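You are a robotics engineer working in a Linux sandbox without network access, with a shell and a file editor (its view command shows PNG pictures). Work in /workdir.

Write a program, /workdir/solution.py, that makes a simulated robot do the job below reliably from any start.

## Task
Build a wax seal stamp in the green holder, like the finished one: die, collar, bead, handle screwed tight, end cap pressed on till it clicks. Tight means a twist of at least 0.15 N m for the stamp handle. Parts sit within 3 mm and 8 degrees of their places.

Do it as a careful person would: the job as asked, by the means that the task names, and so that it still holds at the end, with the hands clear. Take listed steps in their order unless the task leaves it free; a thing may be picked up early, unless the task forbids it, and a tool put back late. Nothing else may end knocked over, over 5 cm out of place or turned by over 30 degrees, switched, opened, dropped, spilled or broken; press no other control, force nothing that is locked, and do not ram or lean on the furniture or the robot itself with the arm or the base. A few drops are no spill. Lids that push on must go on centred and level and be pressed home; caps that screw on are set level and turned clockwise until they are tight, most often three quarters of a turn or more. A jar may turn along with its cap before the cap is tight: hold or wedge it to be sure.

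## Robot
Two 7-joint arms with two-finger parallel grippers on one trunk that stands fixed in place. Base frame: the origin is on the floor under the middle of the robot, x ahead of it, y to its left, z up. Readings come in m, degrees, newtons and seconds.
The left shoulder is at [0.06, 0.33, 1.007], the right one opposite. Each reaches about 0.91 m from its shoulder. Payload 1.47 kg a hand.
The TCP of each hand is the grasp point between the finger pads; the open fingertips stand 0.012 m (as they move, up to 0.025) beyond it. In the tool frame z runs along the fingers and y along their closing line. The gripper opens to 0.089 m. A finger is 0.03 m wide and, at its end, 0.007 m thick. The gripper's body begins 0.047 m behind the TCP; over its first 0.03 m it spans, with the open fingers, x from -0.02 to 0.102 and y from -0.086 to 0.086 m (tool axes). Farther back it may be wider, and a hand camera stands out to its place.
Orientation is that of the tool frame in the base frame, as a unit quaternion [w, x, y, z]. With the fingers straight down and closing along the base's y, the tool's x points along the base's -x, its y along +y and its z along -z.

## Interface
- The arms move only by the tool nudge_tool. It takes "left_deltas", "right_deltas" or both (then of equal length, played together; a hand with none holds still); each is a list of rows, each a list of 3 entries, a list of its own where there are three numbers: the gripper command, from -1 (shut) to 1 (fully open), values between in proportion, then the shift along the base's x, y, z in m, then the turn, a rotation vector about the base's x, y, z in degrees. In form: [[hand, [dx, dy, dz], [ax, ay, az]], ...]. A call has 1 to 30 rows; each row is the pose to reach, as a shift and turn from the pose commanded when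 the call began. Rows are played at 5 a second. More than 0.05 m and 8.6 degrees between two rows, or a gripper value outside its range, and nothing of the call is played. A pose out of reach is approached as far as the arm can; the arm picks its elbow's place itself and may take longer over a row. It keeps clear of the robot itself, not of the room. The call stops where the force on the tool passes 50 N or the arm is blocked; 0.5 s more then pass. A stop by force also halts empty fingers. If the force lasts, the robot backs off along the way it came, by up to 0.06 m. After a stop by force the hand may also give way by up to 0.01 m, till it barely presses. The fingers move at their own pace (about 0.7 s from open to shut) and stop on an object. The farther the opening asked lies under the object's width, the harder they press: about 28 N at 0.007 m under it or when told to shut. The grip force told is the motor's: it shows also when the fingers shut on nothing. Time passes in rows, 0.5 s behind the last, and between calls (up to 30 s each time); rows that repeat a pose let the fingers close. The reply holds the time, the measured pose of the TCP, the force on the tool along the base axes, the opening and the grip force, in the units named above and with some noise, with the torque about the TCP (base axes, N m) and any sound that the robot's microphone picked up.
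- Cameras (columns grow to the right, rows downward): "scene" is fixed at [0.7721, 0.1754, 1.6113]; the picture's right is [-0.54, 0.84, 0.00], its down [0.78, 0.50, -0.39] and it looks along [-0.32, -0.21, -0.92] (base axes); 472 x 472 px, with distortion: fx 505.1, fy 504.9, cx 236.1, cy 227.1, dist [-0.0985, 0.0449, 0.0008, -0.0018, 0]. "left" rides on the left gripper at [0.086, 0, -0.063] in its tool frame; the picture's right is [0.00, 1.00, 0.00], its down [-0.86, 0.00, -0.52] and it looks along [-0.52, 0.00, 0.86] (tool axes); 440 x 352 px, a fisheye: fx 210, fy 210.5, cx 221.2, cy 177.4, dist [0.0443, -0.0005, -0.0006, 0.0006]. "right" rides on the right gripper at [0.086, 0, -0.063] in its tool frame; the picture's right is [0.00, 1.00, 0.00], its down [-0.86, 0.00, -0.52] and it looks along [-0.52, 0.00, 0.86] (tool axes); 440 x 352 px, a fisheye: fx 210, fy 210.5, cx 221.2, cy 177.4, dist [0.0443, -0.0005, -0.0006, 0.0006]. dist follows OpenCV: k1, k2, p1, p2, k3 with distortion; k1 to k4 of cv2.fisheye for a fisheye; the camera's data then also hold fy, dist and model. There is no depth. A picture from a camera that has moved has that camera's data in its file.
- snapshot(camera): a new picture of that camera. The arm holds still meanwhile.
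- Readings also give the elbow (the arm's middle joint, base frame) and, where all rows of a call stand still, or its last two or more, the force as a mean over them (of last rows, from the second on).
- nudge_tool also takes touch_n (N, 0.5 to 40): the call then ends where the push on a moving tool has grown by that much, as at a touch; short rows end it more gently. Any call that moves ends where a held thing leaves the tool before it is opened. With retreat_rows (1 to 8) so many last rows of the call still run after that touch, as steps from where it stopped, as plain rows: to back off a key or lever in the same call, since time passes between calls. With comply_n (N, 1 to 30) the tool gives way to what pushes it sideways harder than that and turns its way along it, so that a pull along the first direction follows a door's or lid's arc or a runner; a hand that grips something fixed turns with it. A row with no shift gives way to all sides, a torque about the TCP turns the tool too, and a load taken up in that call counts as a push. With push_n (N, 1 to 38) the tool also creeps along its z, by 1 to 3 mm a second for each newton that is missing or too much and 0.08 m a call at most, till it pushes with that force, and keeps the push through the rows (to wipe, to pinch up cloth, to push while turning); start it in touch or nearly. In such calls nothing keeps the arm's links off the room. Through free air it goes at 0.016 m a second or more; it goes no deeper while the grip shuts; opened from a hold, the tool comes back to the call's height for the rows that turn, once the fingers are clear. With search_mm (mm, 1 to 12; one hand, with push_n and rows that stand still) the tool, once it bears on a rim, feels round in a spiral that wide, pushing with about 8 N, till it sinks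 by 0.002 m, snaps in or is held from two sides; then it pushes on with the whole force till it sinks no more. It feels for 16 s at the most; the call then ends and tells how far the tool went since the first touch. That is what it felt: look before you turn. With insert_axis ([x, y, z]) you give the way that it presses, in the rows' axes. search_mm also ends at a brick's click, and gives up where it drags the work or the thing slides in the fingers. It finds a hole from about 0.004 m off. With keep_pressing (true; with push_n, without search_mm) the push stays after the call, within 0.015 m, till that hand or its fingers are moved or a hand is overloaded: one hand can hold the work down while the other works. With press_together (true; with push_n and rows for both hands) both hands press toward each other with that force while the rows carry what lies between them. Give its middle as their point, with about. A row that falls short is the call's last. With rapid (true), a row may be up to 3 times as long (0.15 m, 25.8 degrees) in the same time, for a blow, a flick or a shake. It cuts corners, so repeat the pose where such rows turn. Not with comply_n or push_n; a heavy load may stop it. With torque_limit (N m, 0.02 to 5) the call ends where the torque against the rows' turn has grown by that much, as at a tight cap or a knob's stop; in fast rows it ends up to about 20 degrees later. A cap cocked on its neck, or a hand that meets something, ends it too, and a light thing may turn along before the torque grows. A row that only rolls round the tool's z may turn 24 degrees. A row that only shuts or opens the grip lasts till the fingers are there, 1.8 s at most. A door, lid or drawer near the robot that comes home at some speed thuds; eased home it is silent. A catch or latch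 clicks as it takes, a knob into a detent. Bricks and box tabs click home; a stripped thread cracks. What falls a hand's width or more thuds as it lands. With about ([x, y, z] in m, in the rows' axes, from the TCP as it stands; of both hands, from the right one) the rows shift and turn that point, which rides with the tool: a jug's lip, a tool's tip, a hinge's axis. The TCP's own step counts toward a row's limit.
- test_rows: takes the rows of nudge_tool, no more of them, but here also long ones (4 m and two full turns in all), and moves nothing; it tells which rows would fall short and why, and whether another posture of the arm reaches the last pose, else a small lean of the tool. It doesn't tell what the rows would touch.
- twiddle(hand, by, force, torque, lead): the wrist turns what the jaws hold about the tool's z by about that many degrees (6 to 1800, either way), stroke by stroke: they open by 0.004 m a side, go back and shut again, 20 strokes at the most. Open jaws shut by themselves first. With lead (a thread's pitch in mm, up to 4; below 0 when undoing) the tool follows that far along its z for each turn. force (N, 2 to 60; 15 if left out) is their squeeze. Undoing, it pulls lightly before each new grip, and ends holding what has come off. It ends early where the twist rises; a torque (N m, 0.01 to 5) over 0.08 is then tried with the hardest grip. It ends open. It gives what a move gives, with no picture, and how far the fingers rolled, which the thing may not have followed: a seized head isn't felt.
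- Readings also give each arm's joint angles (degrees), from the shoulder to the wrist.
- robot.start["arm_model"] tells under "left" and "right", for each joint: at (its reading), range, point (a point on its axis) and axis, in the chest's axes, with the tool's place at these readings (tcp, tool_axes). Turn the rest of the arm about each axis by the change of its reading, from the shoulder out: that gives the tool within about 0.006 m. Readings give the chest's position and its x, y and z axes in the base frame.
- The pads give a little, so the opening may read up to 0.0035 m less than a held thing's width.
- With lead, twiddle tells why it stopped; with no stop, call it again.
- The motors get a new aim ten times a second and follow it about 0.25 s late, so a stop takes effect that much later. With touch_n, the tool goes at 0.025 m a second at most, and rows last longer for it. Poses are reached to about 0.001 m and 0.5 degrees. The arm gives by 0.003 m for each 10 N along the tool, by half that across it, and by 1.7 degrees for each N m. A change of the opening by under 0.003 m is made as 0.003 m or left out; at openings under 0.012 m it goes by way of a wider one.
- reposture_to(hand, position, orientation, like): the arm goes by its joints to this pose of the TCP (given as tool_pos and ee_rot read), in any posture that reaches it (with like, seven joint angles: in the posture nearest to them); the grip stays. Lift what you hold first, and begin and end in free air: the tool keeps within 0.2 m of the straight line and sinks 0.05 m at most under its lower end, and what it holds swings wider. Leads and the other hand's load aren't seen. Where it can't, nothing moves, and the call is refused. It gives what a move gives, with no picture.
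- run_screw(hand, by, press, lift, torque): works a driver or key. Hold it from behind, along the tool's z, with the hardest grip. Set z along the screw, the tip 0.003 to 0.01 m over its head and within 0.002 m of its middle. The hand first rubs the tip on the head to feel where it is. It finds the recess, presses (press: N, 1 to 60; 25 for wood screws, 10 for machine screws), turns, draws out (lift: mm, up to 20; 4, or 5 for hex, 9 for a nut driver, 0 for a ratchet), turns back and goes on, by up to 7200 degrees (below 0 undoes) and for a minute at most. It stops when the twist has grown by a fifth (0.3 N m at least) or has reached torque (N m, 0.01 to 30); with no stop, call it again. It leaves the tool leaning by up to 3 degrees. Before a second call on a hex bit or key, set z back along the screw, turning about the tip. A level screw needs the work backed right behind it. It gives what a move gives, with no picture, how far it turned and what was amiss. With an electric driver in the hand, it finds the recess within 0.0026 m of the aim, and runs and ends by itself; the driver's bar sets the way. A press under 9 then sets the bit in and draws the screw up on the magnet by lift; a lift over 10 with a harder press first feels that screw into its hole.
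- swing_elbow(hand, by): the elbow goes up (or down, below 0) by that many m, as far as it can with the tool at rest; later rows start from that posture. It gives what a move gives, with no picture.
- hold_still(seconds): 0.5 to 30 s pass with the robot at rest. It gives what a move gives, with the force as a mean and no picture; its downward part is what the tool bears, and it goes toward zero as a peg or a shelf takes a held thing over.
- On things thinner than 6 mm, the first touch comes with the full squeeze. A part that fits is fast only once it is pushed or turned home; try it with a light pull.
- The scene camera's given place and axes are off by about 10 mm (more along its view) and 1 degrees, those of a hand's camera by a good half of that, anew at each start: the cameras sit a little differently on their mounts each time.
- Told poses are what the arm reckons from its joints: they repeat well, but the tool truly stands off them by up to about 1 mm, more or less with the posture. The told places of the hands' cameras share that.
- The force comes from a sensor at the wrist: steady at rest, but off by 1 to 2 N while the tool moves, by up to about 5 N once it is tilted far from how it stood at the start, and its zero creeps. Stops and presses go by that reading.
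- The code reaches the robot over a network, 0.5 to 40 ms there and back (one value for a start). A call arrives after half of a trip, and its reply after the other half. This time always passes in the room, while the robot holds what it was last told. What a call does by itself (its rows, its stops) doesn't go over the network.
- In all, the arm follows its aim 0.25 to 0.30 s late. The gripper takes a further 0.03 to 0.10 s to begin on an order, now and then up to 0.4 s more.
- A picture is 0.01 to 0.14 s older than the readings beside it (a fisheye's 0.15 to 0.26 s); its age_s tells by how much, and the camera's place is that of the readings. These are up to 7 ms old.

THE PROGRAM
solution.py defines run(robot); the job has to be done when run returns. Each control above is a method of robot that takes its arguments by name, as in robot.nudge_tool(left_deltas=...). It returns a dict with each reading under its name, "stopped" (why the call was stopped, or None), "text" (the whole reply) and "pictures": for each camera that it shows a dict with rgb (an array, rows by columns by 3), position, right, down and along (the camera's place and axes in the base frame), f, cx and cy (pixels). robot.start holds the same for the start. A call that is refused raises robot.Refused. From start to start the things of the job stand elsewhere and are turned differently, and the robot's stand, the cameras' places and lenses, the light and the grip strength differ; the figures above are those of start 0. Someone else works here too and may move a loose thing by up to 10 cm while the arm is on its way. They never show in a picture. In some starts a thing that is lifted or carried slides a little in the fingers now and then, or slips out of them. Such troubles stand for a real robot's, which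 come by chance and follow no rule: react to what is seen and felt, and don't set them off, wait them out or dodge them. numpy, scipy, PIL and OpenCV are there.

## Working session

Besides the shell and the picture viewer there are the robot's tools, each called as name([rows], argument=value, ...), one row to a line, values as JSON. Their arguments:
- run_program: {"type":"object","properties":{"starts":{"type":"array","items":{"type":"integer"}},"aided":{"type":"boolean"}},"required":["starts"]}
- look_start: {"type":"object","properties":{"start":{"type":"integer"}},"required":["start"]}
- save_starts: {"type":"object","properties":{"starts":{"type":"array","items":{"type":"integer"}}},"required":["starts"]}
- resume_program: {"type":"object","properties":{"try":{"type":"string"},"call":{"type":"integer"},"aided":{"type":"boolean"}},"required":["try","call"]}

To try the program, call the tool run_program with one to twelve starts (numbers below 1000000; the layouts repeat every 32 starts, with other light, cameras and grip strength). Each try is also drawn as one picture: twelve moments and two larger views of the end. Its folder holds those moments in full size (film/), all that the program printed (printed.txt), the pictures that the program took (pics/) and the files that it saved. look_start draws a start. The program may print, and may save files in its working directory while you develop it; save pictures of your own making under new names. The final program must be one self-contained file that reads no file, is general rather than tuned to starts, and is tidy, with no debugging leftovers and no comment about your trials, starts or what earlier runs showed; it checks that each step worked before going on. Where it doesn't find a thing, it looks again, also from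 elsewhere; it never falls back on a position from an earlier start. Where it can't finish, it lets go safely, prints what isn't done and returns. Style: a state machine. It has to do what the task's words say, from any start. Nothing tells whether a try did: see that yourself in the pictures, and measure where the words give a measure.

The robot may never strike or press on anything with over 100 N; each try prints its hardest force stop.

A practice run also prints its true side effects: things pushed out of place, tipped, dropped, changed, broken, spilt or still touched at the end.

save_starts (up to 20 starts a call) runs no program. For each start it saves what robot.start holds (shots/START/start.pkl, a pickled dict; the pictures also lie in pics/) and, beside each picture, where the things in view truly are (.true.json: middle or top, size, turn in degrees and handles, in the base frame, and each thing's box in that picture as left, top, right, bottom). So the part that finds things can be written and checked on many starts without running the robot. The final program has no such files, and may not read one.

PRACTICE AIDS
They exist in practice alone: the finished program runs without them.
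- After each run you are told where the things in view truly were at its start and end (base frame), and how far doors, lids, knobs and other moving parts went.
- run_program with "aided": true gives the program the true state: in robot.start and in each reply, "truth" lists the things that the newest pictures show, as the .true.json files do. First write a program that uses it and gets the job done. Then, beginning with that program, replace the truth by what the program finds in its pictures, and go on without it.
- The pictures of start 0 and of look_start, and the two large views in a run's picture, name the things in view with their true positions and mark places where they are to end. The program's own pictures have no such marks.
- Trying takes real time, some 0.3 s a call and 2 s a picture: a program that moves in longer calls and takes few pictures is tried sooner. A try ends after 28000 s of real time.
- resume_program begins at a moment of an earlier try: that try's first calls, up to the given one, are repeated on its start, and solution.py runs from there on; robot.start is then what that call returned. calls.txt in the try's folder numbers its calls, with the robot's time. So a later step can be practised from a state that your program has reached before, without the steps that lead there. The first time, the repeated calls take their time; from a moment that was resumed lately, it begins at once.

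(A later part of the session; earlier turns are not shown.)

View /workdir/dev/m0.png

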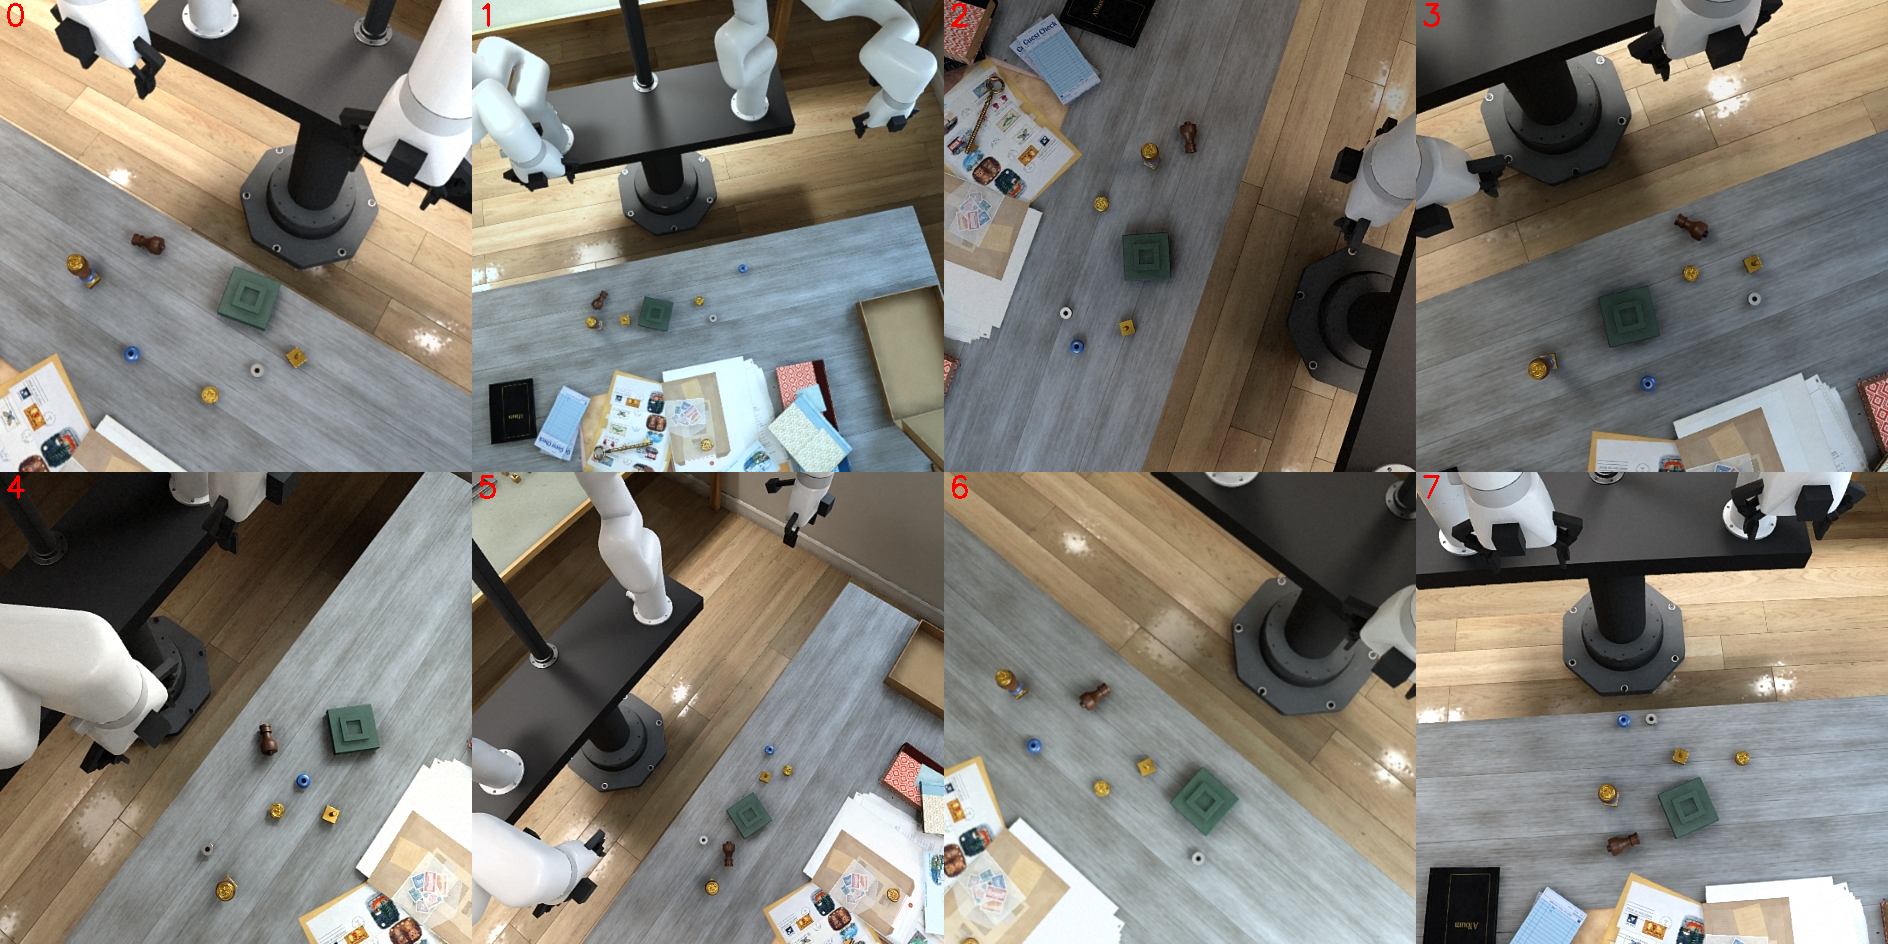

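View /workdir/dev/m1.png

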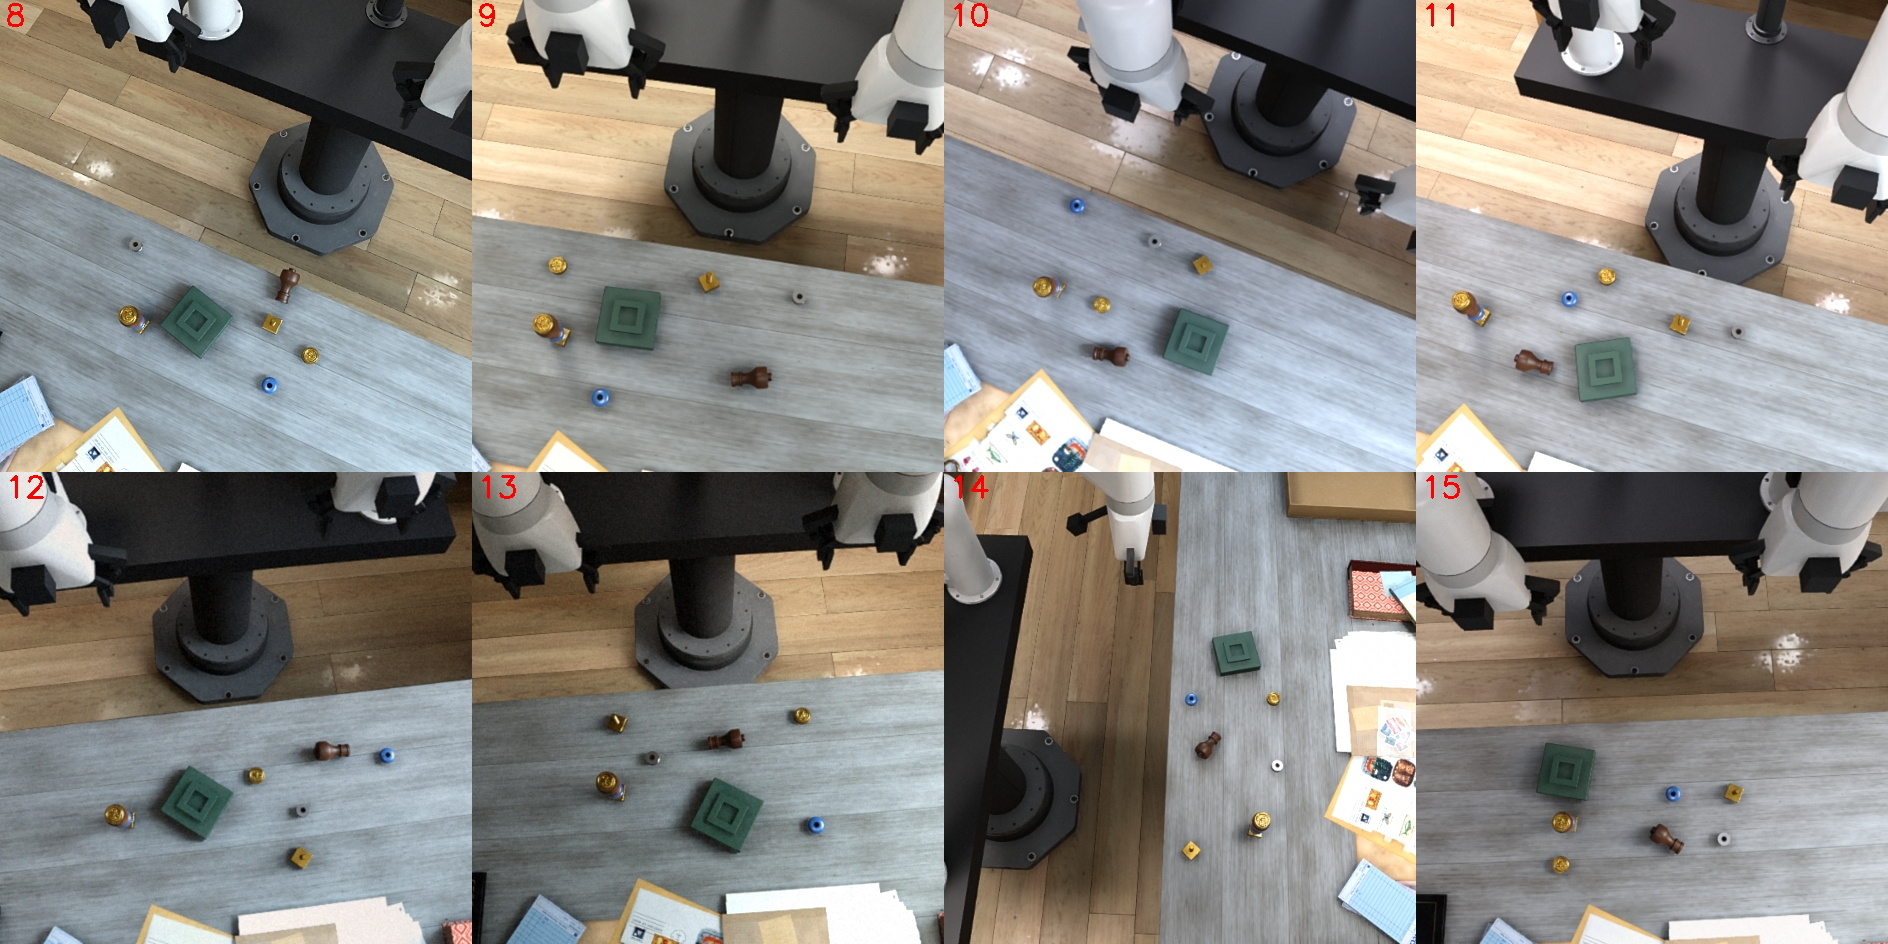

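```bash
cd /workdir && cat > dev/base.py <<'E'
import numpy as np, cv2, pickle, time, os
from scipy.spatial.transform import Rotation as Rot

def quat_R(q):
    return Rot.from_quat([q[1], q[2], q[3], q[0]]).as_matrix()
def R_quat(R):
    x, y, z, w = Rot.from_matrix(R).as_quat()
    return [float(w), float(x), float(y), float(z)]
def rot(axis, deg):
    a = np.asarray(axis, float)
    return Rot.from_rotvec(a / np.linalg.norm(a) * np.radians(deg)).as_matrix()
DOWN = np.diag([-1., 1., -1.])
def down(yaw=0, pitch=0):
    return rot([0, 0, 1], yaw) @ rot([0, 1, 0], pitch) @ DOWN

class Arm:
    def __init__(s, robot, name, st):
        s.robot, s.name, s.st = robot, name, st
        s.g = 2 * st['last'][name + '_grip_width'] / 0.089 - 1
        s.g = min(1, s.g + 0.01)
    @property
    def p(s): return np.array(s.st['last'][s.name + '_tool_pos'])
    @property
    def R(s): return quat_R(s.st['last'][s.name + '_ee_rot'])
    @property
    def w(s): return s.st['last'][s.name + '_grip_width']
    @property
    def f(s): return np.array(s.st['last'][s.name + '_force'])
    @property
    def q(s): return np.array(s.st['last'][s.name + '_joint angles'])
    def rows(s, rows, **kw):
        r = s.robot.nudge_tool(**{s.name + '_deltas': rows}, **kw)
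        s.st['last'] = r
        return r
    def move(s, p=None, R=None, step=0.04, astep=8, hold=1, **kw):
        p = s.p if p is None else np.array(p, float)
        R = s.R if R is None else R
        while True:
            d = p - s.p
            rv = np.degrees(Rot.from_matrix(R @ s.R.T).as_rotvec())
            n = max(1, int(np.ceil(max(np.linalg.norm(d) / step, np.linalg.norm(rv) / astep))))
            m = min(n, 30 - hold)
            rows = [[s.g, (d * (i + 1) / n).tolist(), (rv * (i + 1) / n).tolist()] for i in range(m)]
            r = s.rows(rows + [rows[-1]] * hold, **kw)
            if m == n or r['stopped']:
                return r
    def grip(s, w, n=1):
        s.g = float(np.clip(2 * w / 0.089 - 1, -1, 1))
        return s.rows([[s.g, [0, 0, 0], [0, 0, 0]]] * n)
    def snap(s):
        r = s.robot.snapshot(camera=s.name)
        return r['pictures'][s.name]
E
cat > dev/e1.py <<'E'
def run(robot):
    st = {'last': robot.start}
    L, Rr = Arm(robot, 'left', st), Arm(robot, 'right', st)
    T = {t['name']: t for t in robot.start['truth']} if isinstance(robot.start['truth'], list) else robot.start['truth']
    print(robot.start['truth'])
    print(os.getcwd())
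    out = []
    def look(arm, name, c, pitch, yaw, dist):
        R = down(yaw, pitch)
        along = R @ np.array([-0.52, 0, 0.86]); along /= np.linalg.norm(along)
        cam = np.array(c) - along * dist
        p = cam - R @ np.array([0.086, 0, -0.063])
        r = arm.move(p, R)
        print(name, pitch, yaw, r['stopped'], arm.p - p, list(r['pictures']))
        r2 = robot.snapshot(camera=arm.name)
        out.append((name, r2))
        return r, r2
    r, r2 = look(L, 'holder', T['die holder']['centre'], 0, 0, 0.15)
    print(r['text']); print(r2['text']); print(r2.keys())
    look(L, 'die', T['square bee die']['centre'], 0, 0, 0.16)
    look(L, 'collar', T['stamp collar']['centre'], 0, 0, 0.16)
    look(L, 'cap', T['brass end cap']['centre'], 0, 0, 0.13)
    L.move([0.45, 0.3, 1.0], down())
    look(Rr, 'handle', T['stamp handle']['centre'], 0, 0, 0.13)
    Rr.move(Rr.p + [0, 0, 0.1])
    look(Rr, 'bead', T['porcelain bead']['centre'], 0, 0, 0.22)
    look(Rr, 'bead', T['porcelain bead']['centre'], 0, 0, 0.13)
    Rr.move(Rr.p + [0, 0, 0.1])
    Rr.move([0.55, -0.165, 0.95])
    look(Rr, 'fin', T['finished seal stamp']['centre'], -45, 0, 0.15)
    pickle.dump(out, open('out.pkl', 'wb'))
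E
cat dev/base.py dev/e1.py > solution.py
```

```text
(no output)
```

run_program(starts=[0], aided=true)

```text
start 0: the program ran to its end; ended at 20 s after 20 calls; force stops 0; side effects: none; picture: runs/003_start0/film.png
truly, at the start (base frame, m): die holder middle [0.574, 0.085, 0.773], turned 12.0 degrees; square bee die middle [0.618, 0.201, 0.784], turned 67.0 degrees; stamp collar middle [0.669, 0.158, 0.766], turned 174.0 degrees; porcelain bead middle [0.755, -0.029, 0.766], turned 69.0 degrees; stamp handle middle [0.584, -0.114, 0.775], turned -77.0 degrees; brass end cap middle [0.74, 0.114, 0.766], turned -140.0 degrees; finished seal stamp middle [0.69, -0.165, 0.811], turned -100.0 degrees
truly, at the end (base frame, m): die holder middle [0.574, 0.085, 0.773], turned 12.0 degrees; square bee die middle [0.618, 0.201, 0.784], turned 67.0 degrees; stamp collar middle [0.669, 0.158, 0.766], turned 174.0 degrees; porcelain bead middle [0.755, -0.029, 0.766], turned 69.0 degrees; stamp handle middle [0.584, -0.114, 0.775], turned -77.0 degrees; brass end cap middle [0.74, 0.114, 0.766], turned -140.0 degrees; finished seal stamp middle [0.69, -0.165, 0.811], turned -100.0 degrees; sleigh envelope middle [0.904, -0.074, 0.766], turned -113.0 degrees; top check of the blue pad middle [0.925, -0.294, 0.774], turned to -0.0 degrees (shut 0.0, open 170.0); teddy bear envelope middle [0.943, -0.082, 0.766], turned -113.0 degrees; guest check pad middle [0.93, -0.297, 0.771], turned -126.0 degrees; top check of the purple pad middle [0.933, -0.293, 0.767], turned to -0.0 degrees (shut 0.0, open 170.0); guest check pad middle [0.938, -0.295, 0.764], turned -115.0 degrees; grey receipt card middle [0.924, 0.013, 0.769], turned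 -92.0 degrees; cactus envelope middle [0.978, -0.095, 0.766], turned -114.0 degrees; coffee dyed paper middle [0.99, -0.147, 0.763], turned -90.0 degrees
truly, parts that move: top check of the blue pad turns from 0 (shut) to 170 (open) degrees: -0 at the start, -0 to -0 on the way, -0 at the end; top check of the purple pad turns from 0 (shut) to 170 (open) degrees: -0 at the start, -0 to -0 on the way, -0 at the end
[{'name': 'die holder', 'centre': [0.574, 0.085, 0.773], 'size': [0.085, 0.085, 0.027], 'yaw': 12.0, 'tilt': 0, 'foot_top_z': [0.76, 0.787]}, {'name': 'square bee die', 'centre': [0.618, 0.201, 0.784], 'size': [0.025, 0.025, 0.049], 'yaw': 67.0, 'tilt': 0, 'foot_top_z': [0.76, 0.809]}, {'name': 'stamp collar', 'centre': [0.669, 0.158, 0.766], 'size': [0.021, 0.021, 0.012], 'yaw': 174.0, 'tilt': 0, 'foot_top_z': [0.76, 0.772]}, {'name': 'porcelain bead', 'centre': [0.755, -0.029, 0.766], 'size': [0.026, 0.026, 0.013], 'yaw': 69.0, 'tilt': 0, 'foot_top_z': [0.76, 0.773]}, {'name': 'stamp handle', 'centre': [0.584, -0.114, 0.775], 'size': [0.032, 0.032, 0.058], 'yaw': -77.0, 'tilt': 82, 'foot_top_z': [0.755, 0.795]}, {'name': 'brass end cap', 'centre': [0.74, 0.114, 0.766], 'size': [0.027, 0.027, 0.012], 'yaw': -140.0, 'tilt': 0, 'foot_top_z': [0.76, 0.772]}, {'name': 'finished seal stamp', 'centre': [0.69, -0.165, 0.811], 'size': [0.032, 0.032, 0.102], 'yaw': -100.0, 'tilt': 0, 'foot_top_z': [0.76, 0.862]}]
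/workdir/runs/003_start0
holder 0 0 None [ 3.12900836e-04  1.00000000e-04 -7.59797537e-04] []
clock: 2.4
left_tool_pos: [0.5827, 0.0851, 0.8376]
left_ee_rot: [-0.001, 0.0, 1.0, 0.001]
left_force: [-0.2, 0.1, 0.2]
left_wrist_torque: [-0.03, -0.03, 0.0]
left_grip_width: 0.0888
left_grasp_force: 0.1
left_joint angles: [59.8, 36.1, -41.8, 99.1, 28.3, 55.9, -172.8]
left_elbow: [0.193, 0.1711, 1.2209]
right_tool_pos: [0.4703, -0.1972, 1.0604]
right_ee_rot: [0.001, 0.001, 1.0, 0.001]
right_force: [-0.1, -0.2, 0.0]
right_wrist_torque: [0.03, -0.01, 0.0]
right_grip_width: 0.0888
right_grasp_force: 0.1
right_joint angles: [95.9, -27.2, -63.2, 110.7, -24.3, 82.9, -141.3]
right_elbow: [0.1181, -0.4381, 1.2781]
left joints allow a turn about the tool's z of: [10.0, -360.0]
chest position: [0.0001, -0.0001, 1.007]
chest axes: [[1.0, -0.0001, 0.0], [0.0001, 1.0, 0.0], [0.0, 0.0, 1.0]]
taken
dict_keys(['stopped', 'text', 'taken', 'truth', 'pictures'])
die 0 0 None [-2.12905775e-04  1.00000000e-04  1.18288263e-03] []
collar 0 0 None [ 0.00038709  0.0002     -0.00151712] []
cap 0 0 None [-0.00903549  0.0045      0.00285484] []
handle 0 0 None [ 4.64514058e-04 -1.00000000e-04 -4.45157865e-04] []
bead 0 0 None [-0.04106775 -0.0283      0.00993896] []
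bead 0 0 None [-0.08483549 -0.0279      0.08365484] []
fin -45 0 None [ 8.57813624e-05 -6.00000000e-04  5.30692515e-05] []
```

```bash
cd /workdir && ls runs/003_start0 runs/003_start0/pics runs/003_start0/film; cat runs/003_start0/calls.txt | cut -c1-200; cat > dev/show.py <<'E'
import sys,cv2,numpy as np,glob
# show.py out scale cols files... (optional crop x0,y0,x1,y1)
out=sys.argv[1]; sc=float(sys.argv[2]); cols=int(sys.argv[3]); crop=None; fs=sys.argv[4:]
if ',' in fs[0]: crop=list(map(int,fs[0].split(','))); fs=fs[1:]
ims=[]
for f in fs:
    im=cv2.imread(f)
    if crop: im=im[crop[1]:crop[3],crop[0]:crop[2]]
    im=cv2.resize(im,None,fx=sc,fy=sc,interpolation=cv2.INTER_CUBIC)
    cv2.putText(im,'/'.join(f.split('/')[-3::2]),(3,14),0,0.45,(0,0,255),1)
    ims.append(im)
H=max(i.shape[0] for i in ims);W=max(i.shape[1] for i in ims)
ims=[cv2.copyMakeBorder(i,0,H-i.shape[0],0,W-i.shape[1],0) for i in ims]
while len(ims)%cols: ims.append(ims[0]*0)
cv2.imwrite(out,np.vstack([np.hstack(ims[i:i+cols]) for i in range(0,len(ims),cols)]))
E
python3 dev/show.py dev/v.png 1.1 4 $(ls runs/003_start0/pics/*.png | tail -8)
```

```text
runs/003_start0:
calls.txt
film
film.png
out.pkl
pics
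printed.txt
solution.py

runs/003_start0/film:
00_0s.png
01_0s.png
02_5s.png
03_5s.png
04_5s.png
05_12s.png
06_12s.png
07_18s.png
08_18s.png
09_18s.png
10_20s.png
11_20s.png

runs/003_start0/pics:
000_left.json
000_left.png
000_right.json
000_right.png
000_scene.json
000_scene.png
002_left.json
002_left.png
004_left.json
004_left.png
007_left.json
007_left.png
009_left.json
009_left.png
013_right.json
013_right.png
016_right.json
016_right.png
018_right.json
018_right.png
023_right.json
023_right.png
1 2.4 s nudge_tool
2 2.4 s snapshot
3 4.1 s nudge_tool
4 4.1 s snapshot
5 5.3 s nudge_tool
6 5.3 s snapshot
7 6.7 s nudge_tool
8 6.7 s snapshot
9 9.7 s nudge_tool
10 12.1 s nudge_tool
11 12.1 s snapshot
12 13.5 s nudge_tool
13 14.8 s nudge_tool
14 14.8 s snapshot
15 15.6 s nudge_tool
16 15.7 s snapshot
17 16.4 s nudge_tool
18 18.2 s nudge_tool
19 20.1 s nudge_tool
20 20.1 s snapshot
```

View /workdir/dev/v.png

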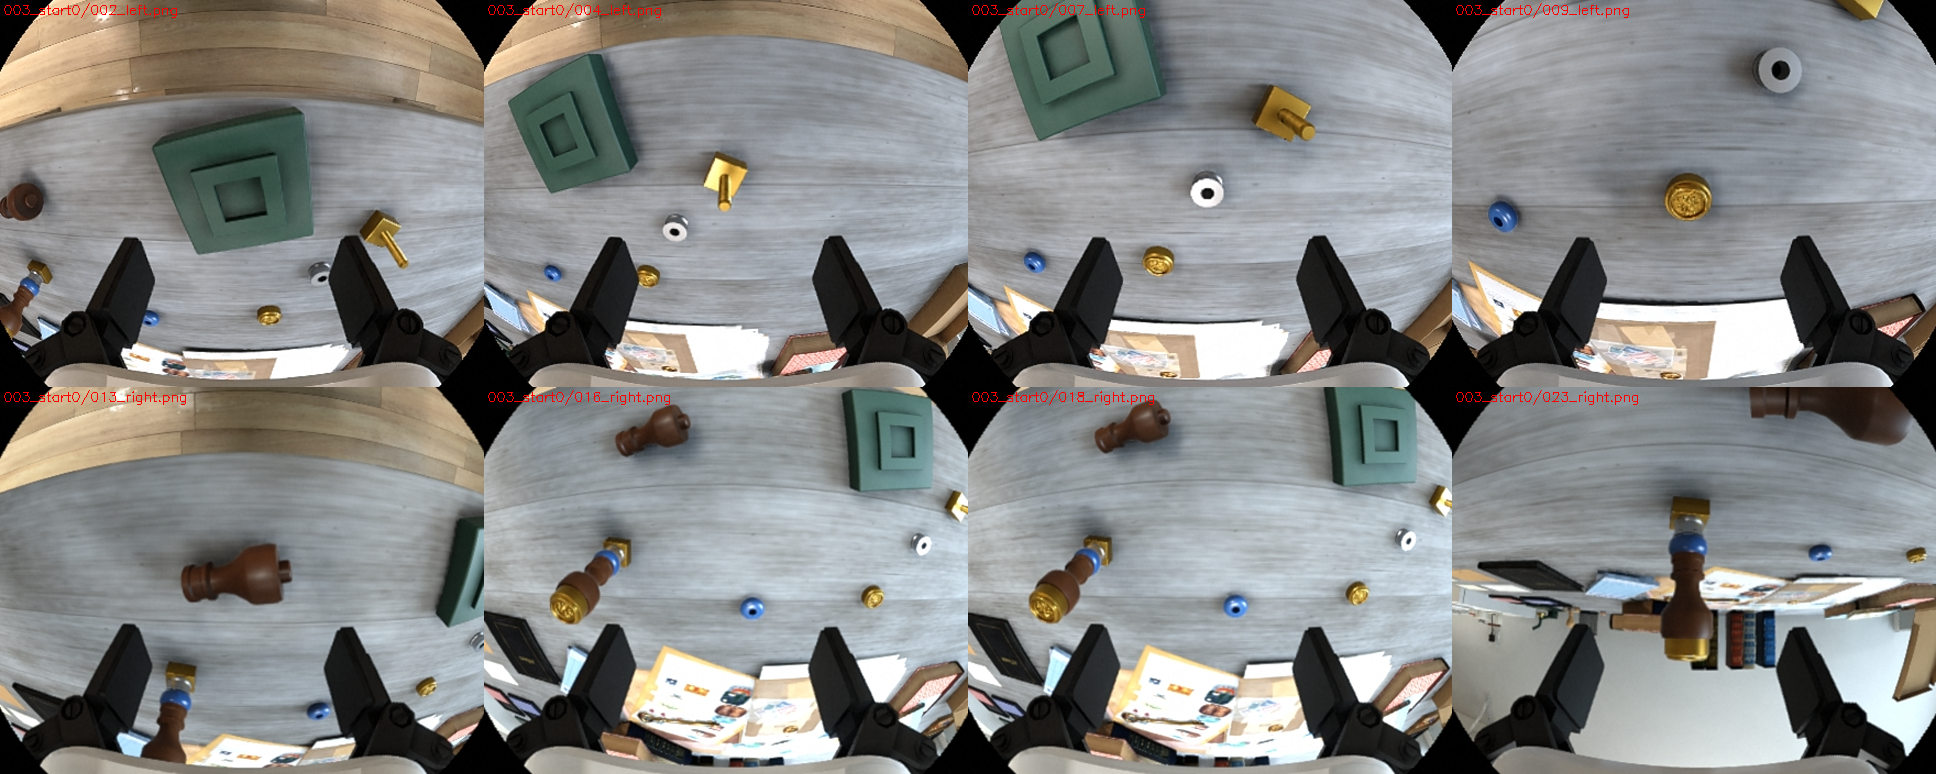

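```bash
cd /workdir && cat > dev/z.py <<'E'
import cv2,numpy as np
P='runs/003_start0/pics/'
L=[('002_left',220,178,80),('004_left',220,170,40),('007_left',290,103,40),('007_left',217,172,25),('009_left',298,63,30),('009_left',215,178,30),('013_right',215,170,60),('023_right',215,175,85)]
ims=[]
for n,x,y,r in L:
    im=cv2.imread(P+n+'.png')[y-r:y+r,x-r:x+r]
    ims.append(cv2.resize(im,(480,480),interpolation=cv2.INTER_CUBIC))
cv2.imwrite('dev/v.png',np.vstack([np.hstack(ims[:4]),np.hstack(ims[4:])]))
E
python3 dev/z.py
```

```text
(no output)
```

View /workdir/dev/v.png

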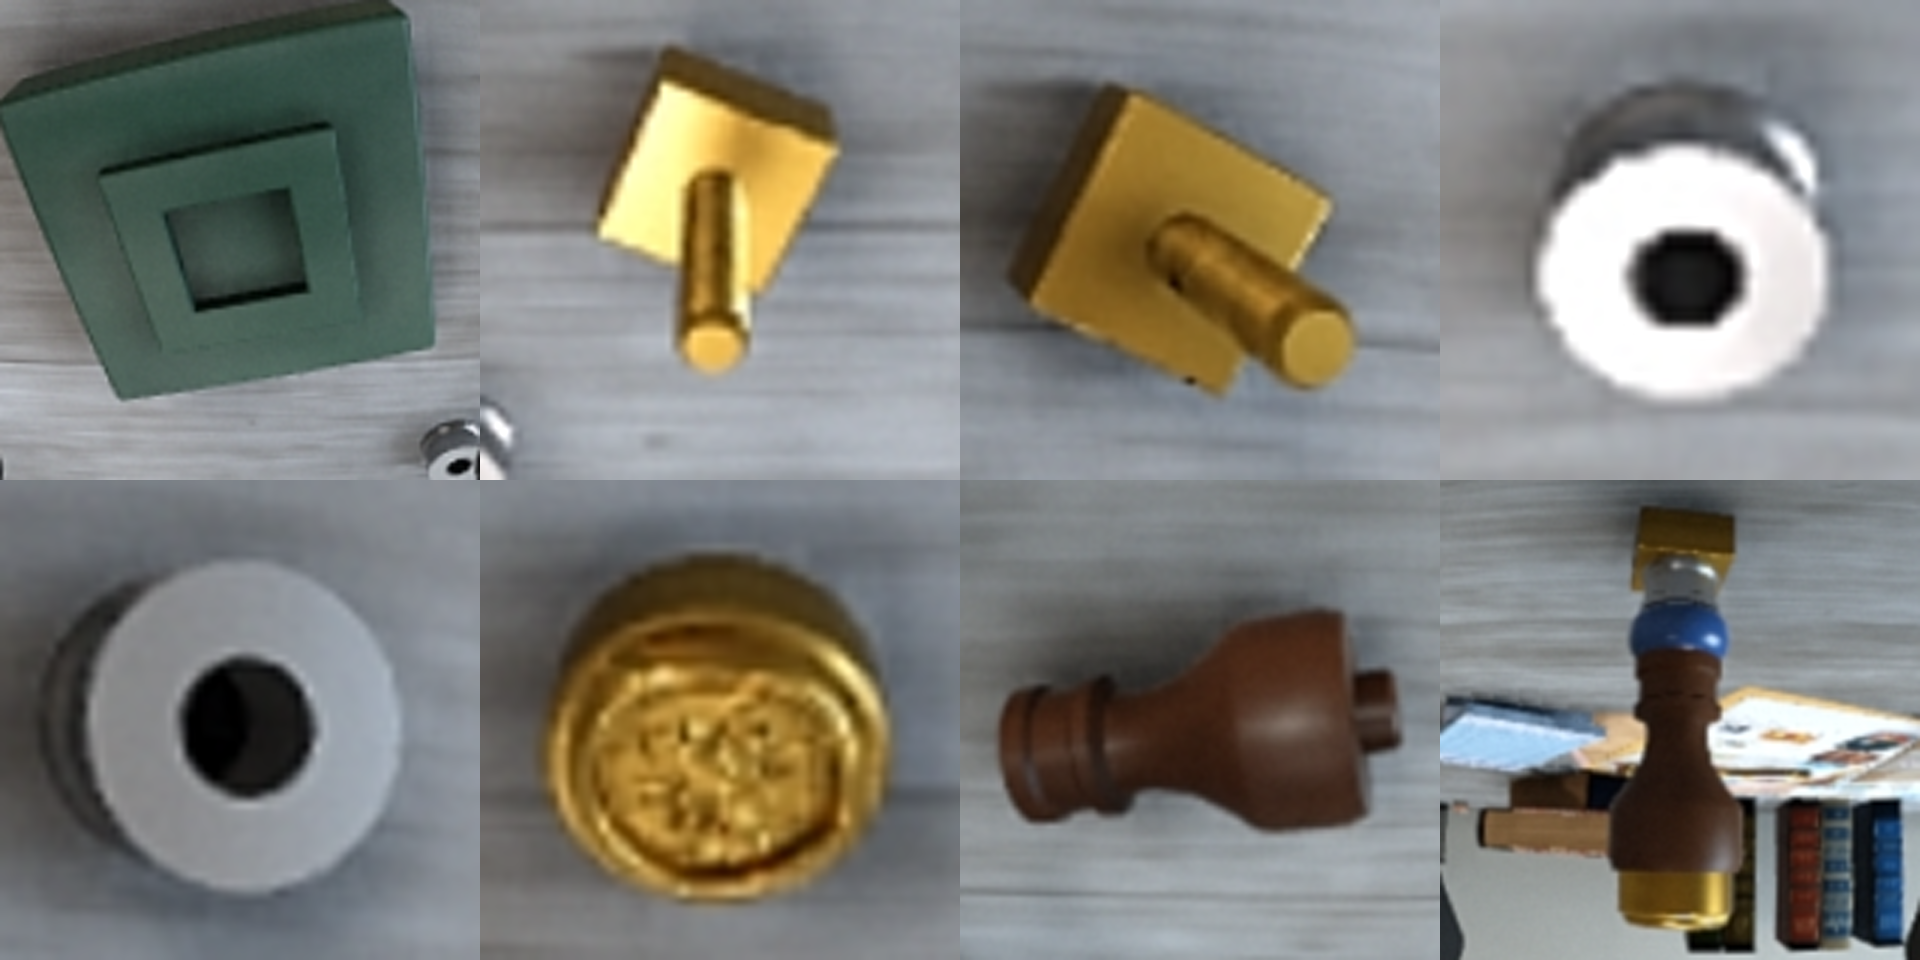

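View /workdir/runs/003_start0/film.png

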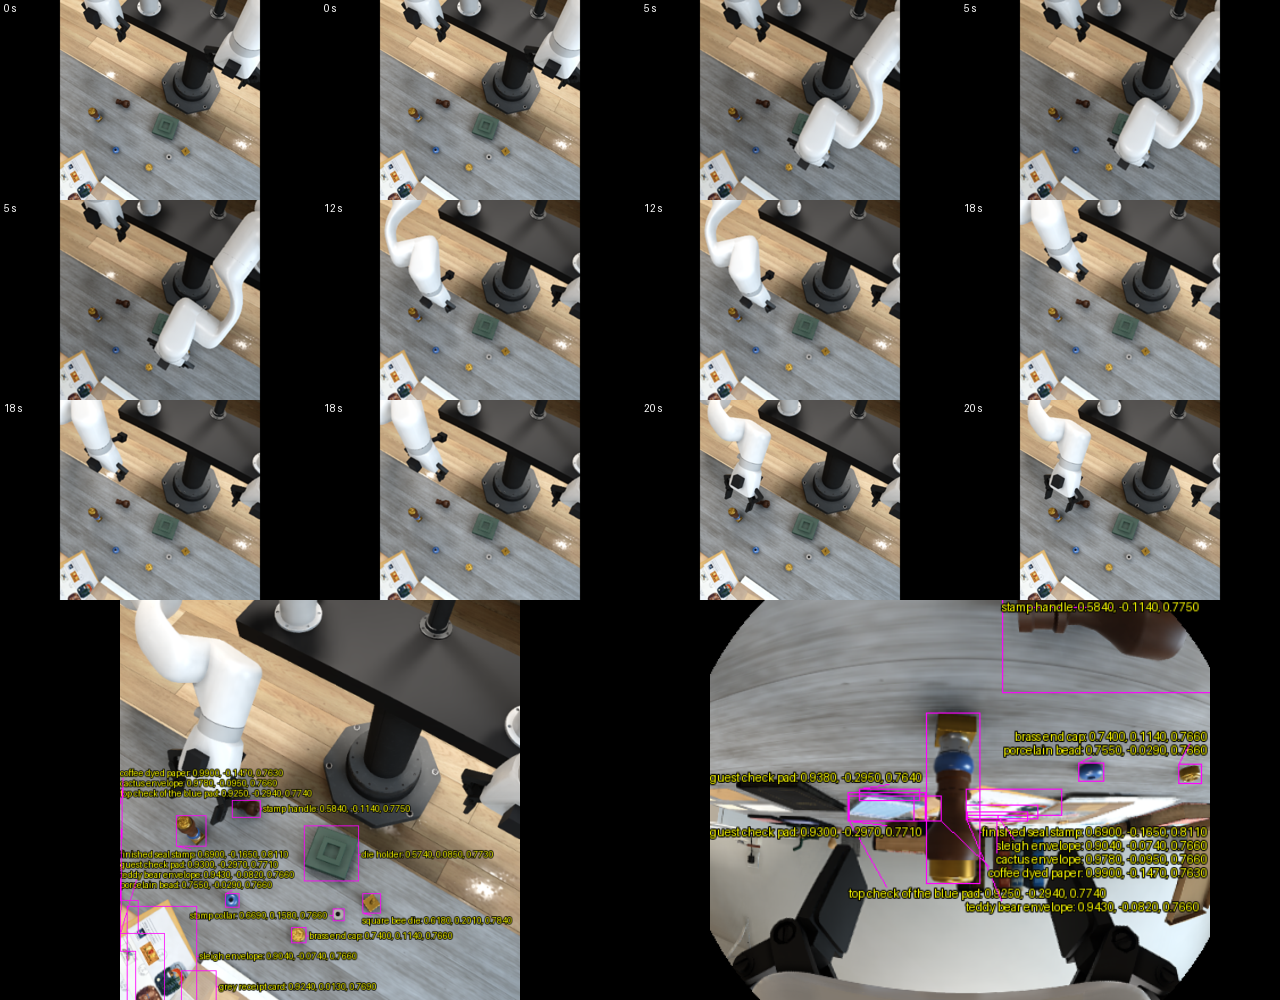

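```bash
cd /workdir && cat >> dev/base.py <<'E'

def tool(heading, tilt=0.0, roll=0.0):
    """camera side (tool +x) toward heading; tilt>0: fingers lean toward heading (camera on top)"""
    return rot([0, 0, 1], heading) @ rot([0, 1, 0], -tilt) @ np.diag([1., -1., -1.]) @ rot([0, 0, 1], roll)
CAM_P = np.array([0.086, 0, -0.063]); CAM_A = np.array([-0.5175, 0, 0.8557])
def view_pose(c, R, dist):
    return np.array(c) - R @ CAM_A * dist - R @ CAM_P
E
cat > dev/e2.py <<'E'
def run(robot):
    st = {'last': robot.start}
    L, Rr = Arm(robot, 'left', st), Arm(robot, 'right', st)
    T = {t['name']: t for t in robot.start['truth']}
    out = []
    def rec(tag, arm):
        p = arm.snap()
        out.append(dict(tag=tag, hand=arm.name, pic=p, last={k: v for k, v in st['last'].items() if k not in ('pictures',)}))
    t = robot.test_rows(left_deltas=[[1, [0, 0, 0], [0, 0, -90]], [1, [0, 0, 0], [0, 0, 90]], [1, [0.5, 0, 0], [0, 0, 90]]])
    print({k: v for k, v in t.items() if k not in ('truth', 'pictures')})
    H = np.array(T['die holder']['centre'])
    r = robot.reposture_to(hand='right', position=[0.42, -0.35, 1.05], orientation=R_quat(tool(0)))
    st['last'] = r; print(r['text'])
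    r = robot.reposture_to(hand='left', position=[0.48, 0.2, 1.0], orientation=R_quat(tool(-20)))
    st['last'] = r; print(r['text'])
    for hd, tilt, dist in [(-20, 0, 0.22), (-20, 0, 0.15), (-20, 30, 0.15), (-20, 60, 0.17), (40, 30, 0.16), (70, 0, 0.16), (120, 0, 0.16), (40, 0, 0.2), (-60, 0, 0.2), (-110, 0, 0.16), (-150, 0, 0.16), (-80, 30, 0.15), (-20, 15, 0.2)]:
        R = tool(hd, tilt)
        p = view_pose(H, R, dist)
        r = L.move(p, R, hold=3)
        print(hd, tilt, r['stopped'], np.round(L.p - p, 4), L.q)
        rec('holder', L)
    # gripper geometry: left camera looks at the right hand
    L.move([0.45, 0.25, 1.05], tool(-20, 0))
    r = Rr.move([0.5, -0.15, 1.0], tool(0))
    R = tool(-90, 90)
    R = tool(-90, 110)
    p = view_pose([0.5, -0.15, 1.04], R, 0.22)
    r = L.move(p, R, hold=3); print(r['text'])
    for hd in (0, 90):
        Rr.move([0.5, -0.15, 1.0], tool(hd), hold=3)
        for w in (0.089, 0.06, 0.04, 0.025, 0.008):
            r = Rr.grip(w, 4); print(w, Rr.w)
            rec('grip', L)
        Rr.grip(0.04)
    Rr.move([0.5, -0.15, 1.0], tool(-90), hold=3)
    rec('grip', L)
    pickle.dump(out, open('out.pkl', 'wb'))
E
cat dev/base.py dev/e2.py > solution.py
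```

```text
(no output)
```

run_program(starts=[0], aided=true)

```text
start 0: the program ran to its end; ended at 78 s after 58 calls; force stops 0; side effects: none; picture: runs/004_start0/film.png
truly, at the start (base frame, m): die holder middle [0.574, 0.085, 0.773], turned 12.0 degrees; square bee die middle [0.618, 0.201, 0.784], turned 67.0 degrees; stamp collar middle [0.669, 0.158, 0.766], turned 174.0 degrees; porcelain bead middle [0.755, -0.029, 0.766], turned 69.0 degrees; stamp handle middle [0.584, -0.114, 0.775], turned -77.0 degrees; brass end cap middle [0.74, 0.114, 0.766], turned -140.0 degrees; finished seal stamp middle [0.69, -0.165, 0.811], turned -100.0 degrees
truly, at the end (base frame, m): die holder middle [0.574, 0.085, 0.773], turned 12.0 degrees; square bee die middle [0.618, 0.201, 0.784], turned 67.0 degrees; stamp collar middle [0.669, 0.158, 0.766], turned 174.0 degrees; porcelain bead middle [0.755, -0.029, 0.766], turned 69.0 degrees; stamp handle middle [0.584, -0.114, 0.775], turned -77.0 degrees; brass end cap middle [0.74, 0.114, 0.766], turned -140.0 degrees; finished seal stamp middle [0.69, -0.165, 0.811], turned -100.0 degrees
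 68.0, -3.7]
left_elbow: [0.075, 0.3201, 1.3039]
right_tool_pos: [0.4202, -0.3494, 1.0497]
right_ee_rot: [0.003, 1.0, 0.002, -0.001]
right_force: [0.0, 0.1, -0.1]
right_wrist_torque: [-0.01, 0.0, 0.0]
right_grip_width: 0.0888
right_grasp_force: 0.0
right_joint angles: [-31.2, -25.4, 22.9, 125.6, 9.5, 78.1, -12.4]
right_elbow: [0.001, -0.27, 1.2922]
chest position: [0.0001, -0.0001, 1.007]
chest axes: [[1.0, 0.0, 0.0], [0.0, 1.0, 0.0], [0.0, 0.0, 1.0]]
-20 0 None [ 0.0004 -0.0003  0.0002] [14.2 28.6 13.8 90.6 -7.4 61.7  9.8]
-20 0 None [-0.0003 -0.0004  0.0006] [ 13.6  26.2  13.5 104.7  -7.7  49.9  10.7]
-20 30 None [-0.0003  0.     -0.0002] [ 32.7  14.9 -11.8 138.1 -35.   -3.5  37.7]
-20 60 None [0.0006 0.0005 0.0001] [ 77.6  47.9 -49.6 152.5  -3.1 -63.2  40.4]
40 30 None [-0.0003 -0.0001 -0.0002] [ 99.3  51.9 -68.8 114.4  27.6  40.1  62. ]
70 0 None [-0.     -0.0004  0.0004] [ 73.8  43.7 -60.1  99.6  42.3  62.5  69.4]
120 0 None [-0.0003  0.0002 -0.0006] [ 77.   49.8 -66.8  98.3  49.5  66.8 116. ]
40 0 None [ 0.0005 -0.0002  0.0002] [ 68.4  39.1 -56.7  95.9  35.4  65.   41.7]
-60 0 None [-0.0001  0.0003 -0.0003] [ 57.6  32.  -38.3  95.2  22.1  60.7 -47.1]
-110 0 None [0.0001 0.0001 0.0007] [ 50.1  29.5 -28.9 101.6  17.1  53.4 -96.3]
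-150 0 None [-0.0001 -0.0002 -0.0005] [  42.5   28.4  -20.1  101.    12.    53.  -132.4]
-80 30 None [-0.0001  0.0005  0.0003] [  32.    21.8  -18.2  118.7   56.3   41.3 -108.3]
-20 15 None [ 0.0005 -0.0001  0.0004] [ 67.6  18.3 -43.1 119.3  18.5  33.2  -6.9]
clock: 49.2
left_tool_pos: [0.5007, -0.0227, 1.0242]
left_ee_rot: [0.58, 0.406, -0.407, 0.577]
left_force: [0.1, 0.0, -0.1]
left_mean force: [0.01, -0.52, -0.09]
left_wrist_torque: [-0.03, 0.03, -0.02]
left_grip_width: 0.0888
left_grasp_force: 0.2
left_joint angles: [125.9, -115.2, -89.6, 129.9, -4.6, 16.9, -99.6]
left_elbow: [0.2581, 0.514, 0.882]
right_tool_pos: [0.4999, -0.1503, 1.0004]
right_ee_rot: [-0.002, 1.0, -0.001, 0.002]
right_force: [0.0, 0.1, -0.1]
right_mean force: [-0.03, 0.07, -0.06]
right_wrist_torque: [-0.01, 0.0, 0.0]
right_grip_width: 0.0888
right_grasp_force: 0.1
right_joint angles: [-22.9, -0.5, 44.9, 111.8, 0.5, 68.2, 21.9]
right_elbow: [0.1058, -0.3089, 1.3001]
left joints allow a turn about the tool's z of: [70.0, -320.0]
chest position: [0.0001, -0.0001, 1.007]
chest axes: [[1.0, 0.0, 0.0], [0.0, 1.0, 0.0], [0.0, 0.0, 1.0]]
0.089 0.0888
0.06 0.0601
0.04 0.04
0.025 0.0248
0.008 0.0081
0.089 0.0884
0.06 0.0595
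0.04 0.0396
0.025 0.0248
0.008 0.0072
```

```bash
cd /workdir && head -8 runs/004_start0/printed.txt; cat runs/004_start0/calls.txt | head -12;  ls runs/004_start0/pics/*.png | tail -24 | tr '\n' ' '; python3 dev/show.py dev/v.png 1.1 4 $(ls runs/004_start0/pics/*.png | tail -11)
```

```text
{'stopped': None, 'text': "left hand would fall short: row 1, 3 (row 1: the arm would meet the robot's body; short by 0.0 m and 4.0 degrees; no clear posture reaches the last pose from here)", 'left hand would fall short': "row 1, 3 (row 1: the arm would meet the robot's body; short by 0.0 m and 4.0 degrees; no clear posture reaches the last pose from here)"}
clock: 3.3
left_tool_pos: [0.4229, 0.1875, 1.0651]
left_ee_rot: [0.0, 0.0, 1.0, 0.001]
left_force: [0.2, 0.0, -0.1]
left_wrist_torque: [0.0, 0.03, 0.0]
left_grip_width: 0.0888
left_grasp_force: 0.1
1 0.0 s test_rows
2 3.3 s reposture_to
3 6.8 s reposture_to
4 9.1 s nudge_tool
5 9.1 s snapshot
6 10.7 s nudge_tool
7 10.7 s snapshot
8 12.7 s nudge_tool
9 12.7 s snapshot
10 14.8 s nudge_tool
11 14.8 s snapshot
12 17.7 s nudge_tool
runs/004_start0/pics/006_left.png runs/004_start0/pics/008_left.png runs/004_start0/pics/011_left.png runs/004_start0/pics/013_left.png runs/004_start0/pics/016_left.png runs/004_start0/pics/018_left.png runs/004_start0/pics/020_left.png runs/004_start0/pics/023_left.png runs/004_start0/pics/025_left.png runs/004_start0/pics/028_left.png runs/004_start0/pics/030_left.png runs/004_start0/pics/033_left.png runs/004_start0/pics/035_left.png runs/004_start0/pics/043_left.png runs/004_start0/pics/045_left.png runs/004_start0/pics/047_left.png runs/004_start0/pics/050_left.png runs/004_start0/pics/052_left.png runs/004_start0/pics/057_left.png runs/004_start0/pics/059_left.png runs/004_start0/pics/062_left.png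 runs/004_start0/pics/064_left.png runs/004_start0/pics/066_left.png runs/004_start0/pics/070_left.png 
```

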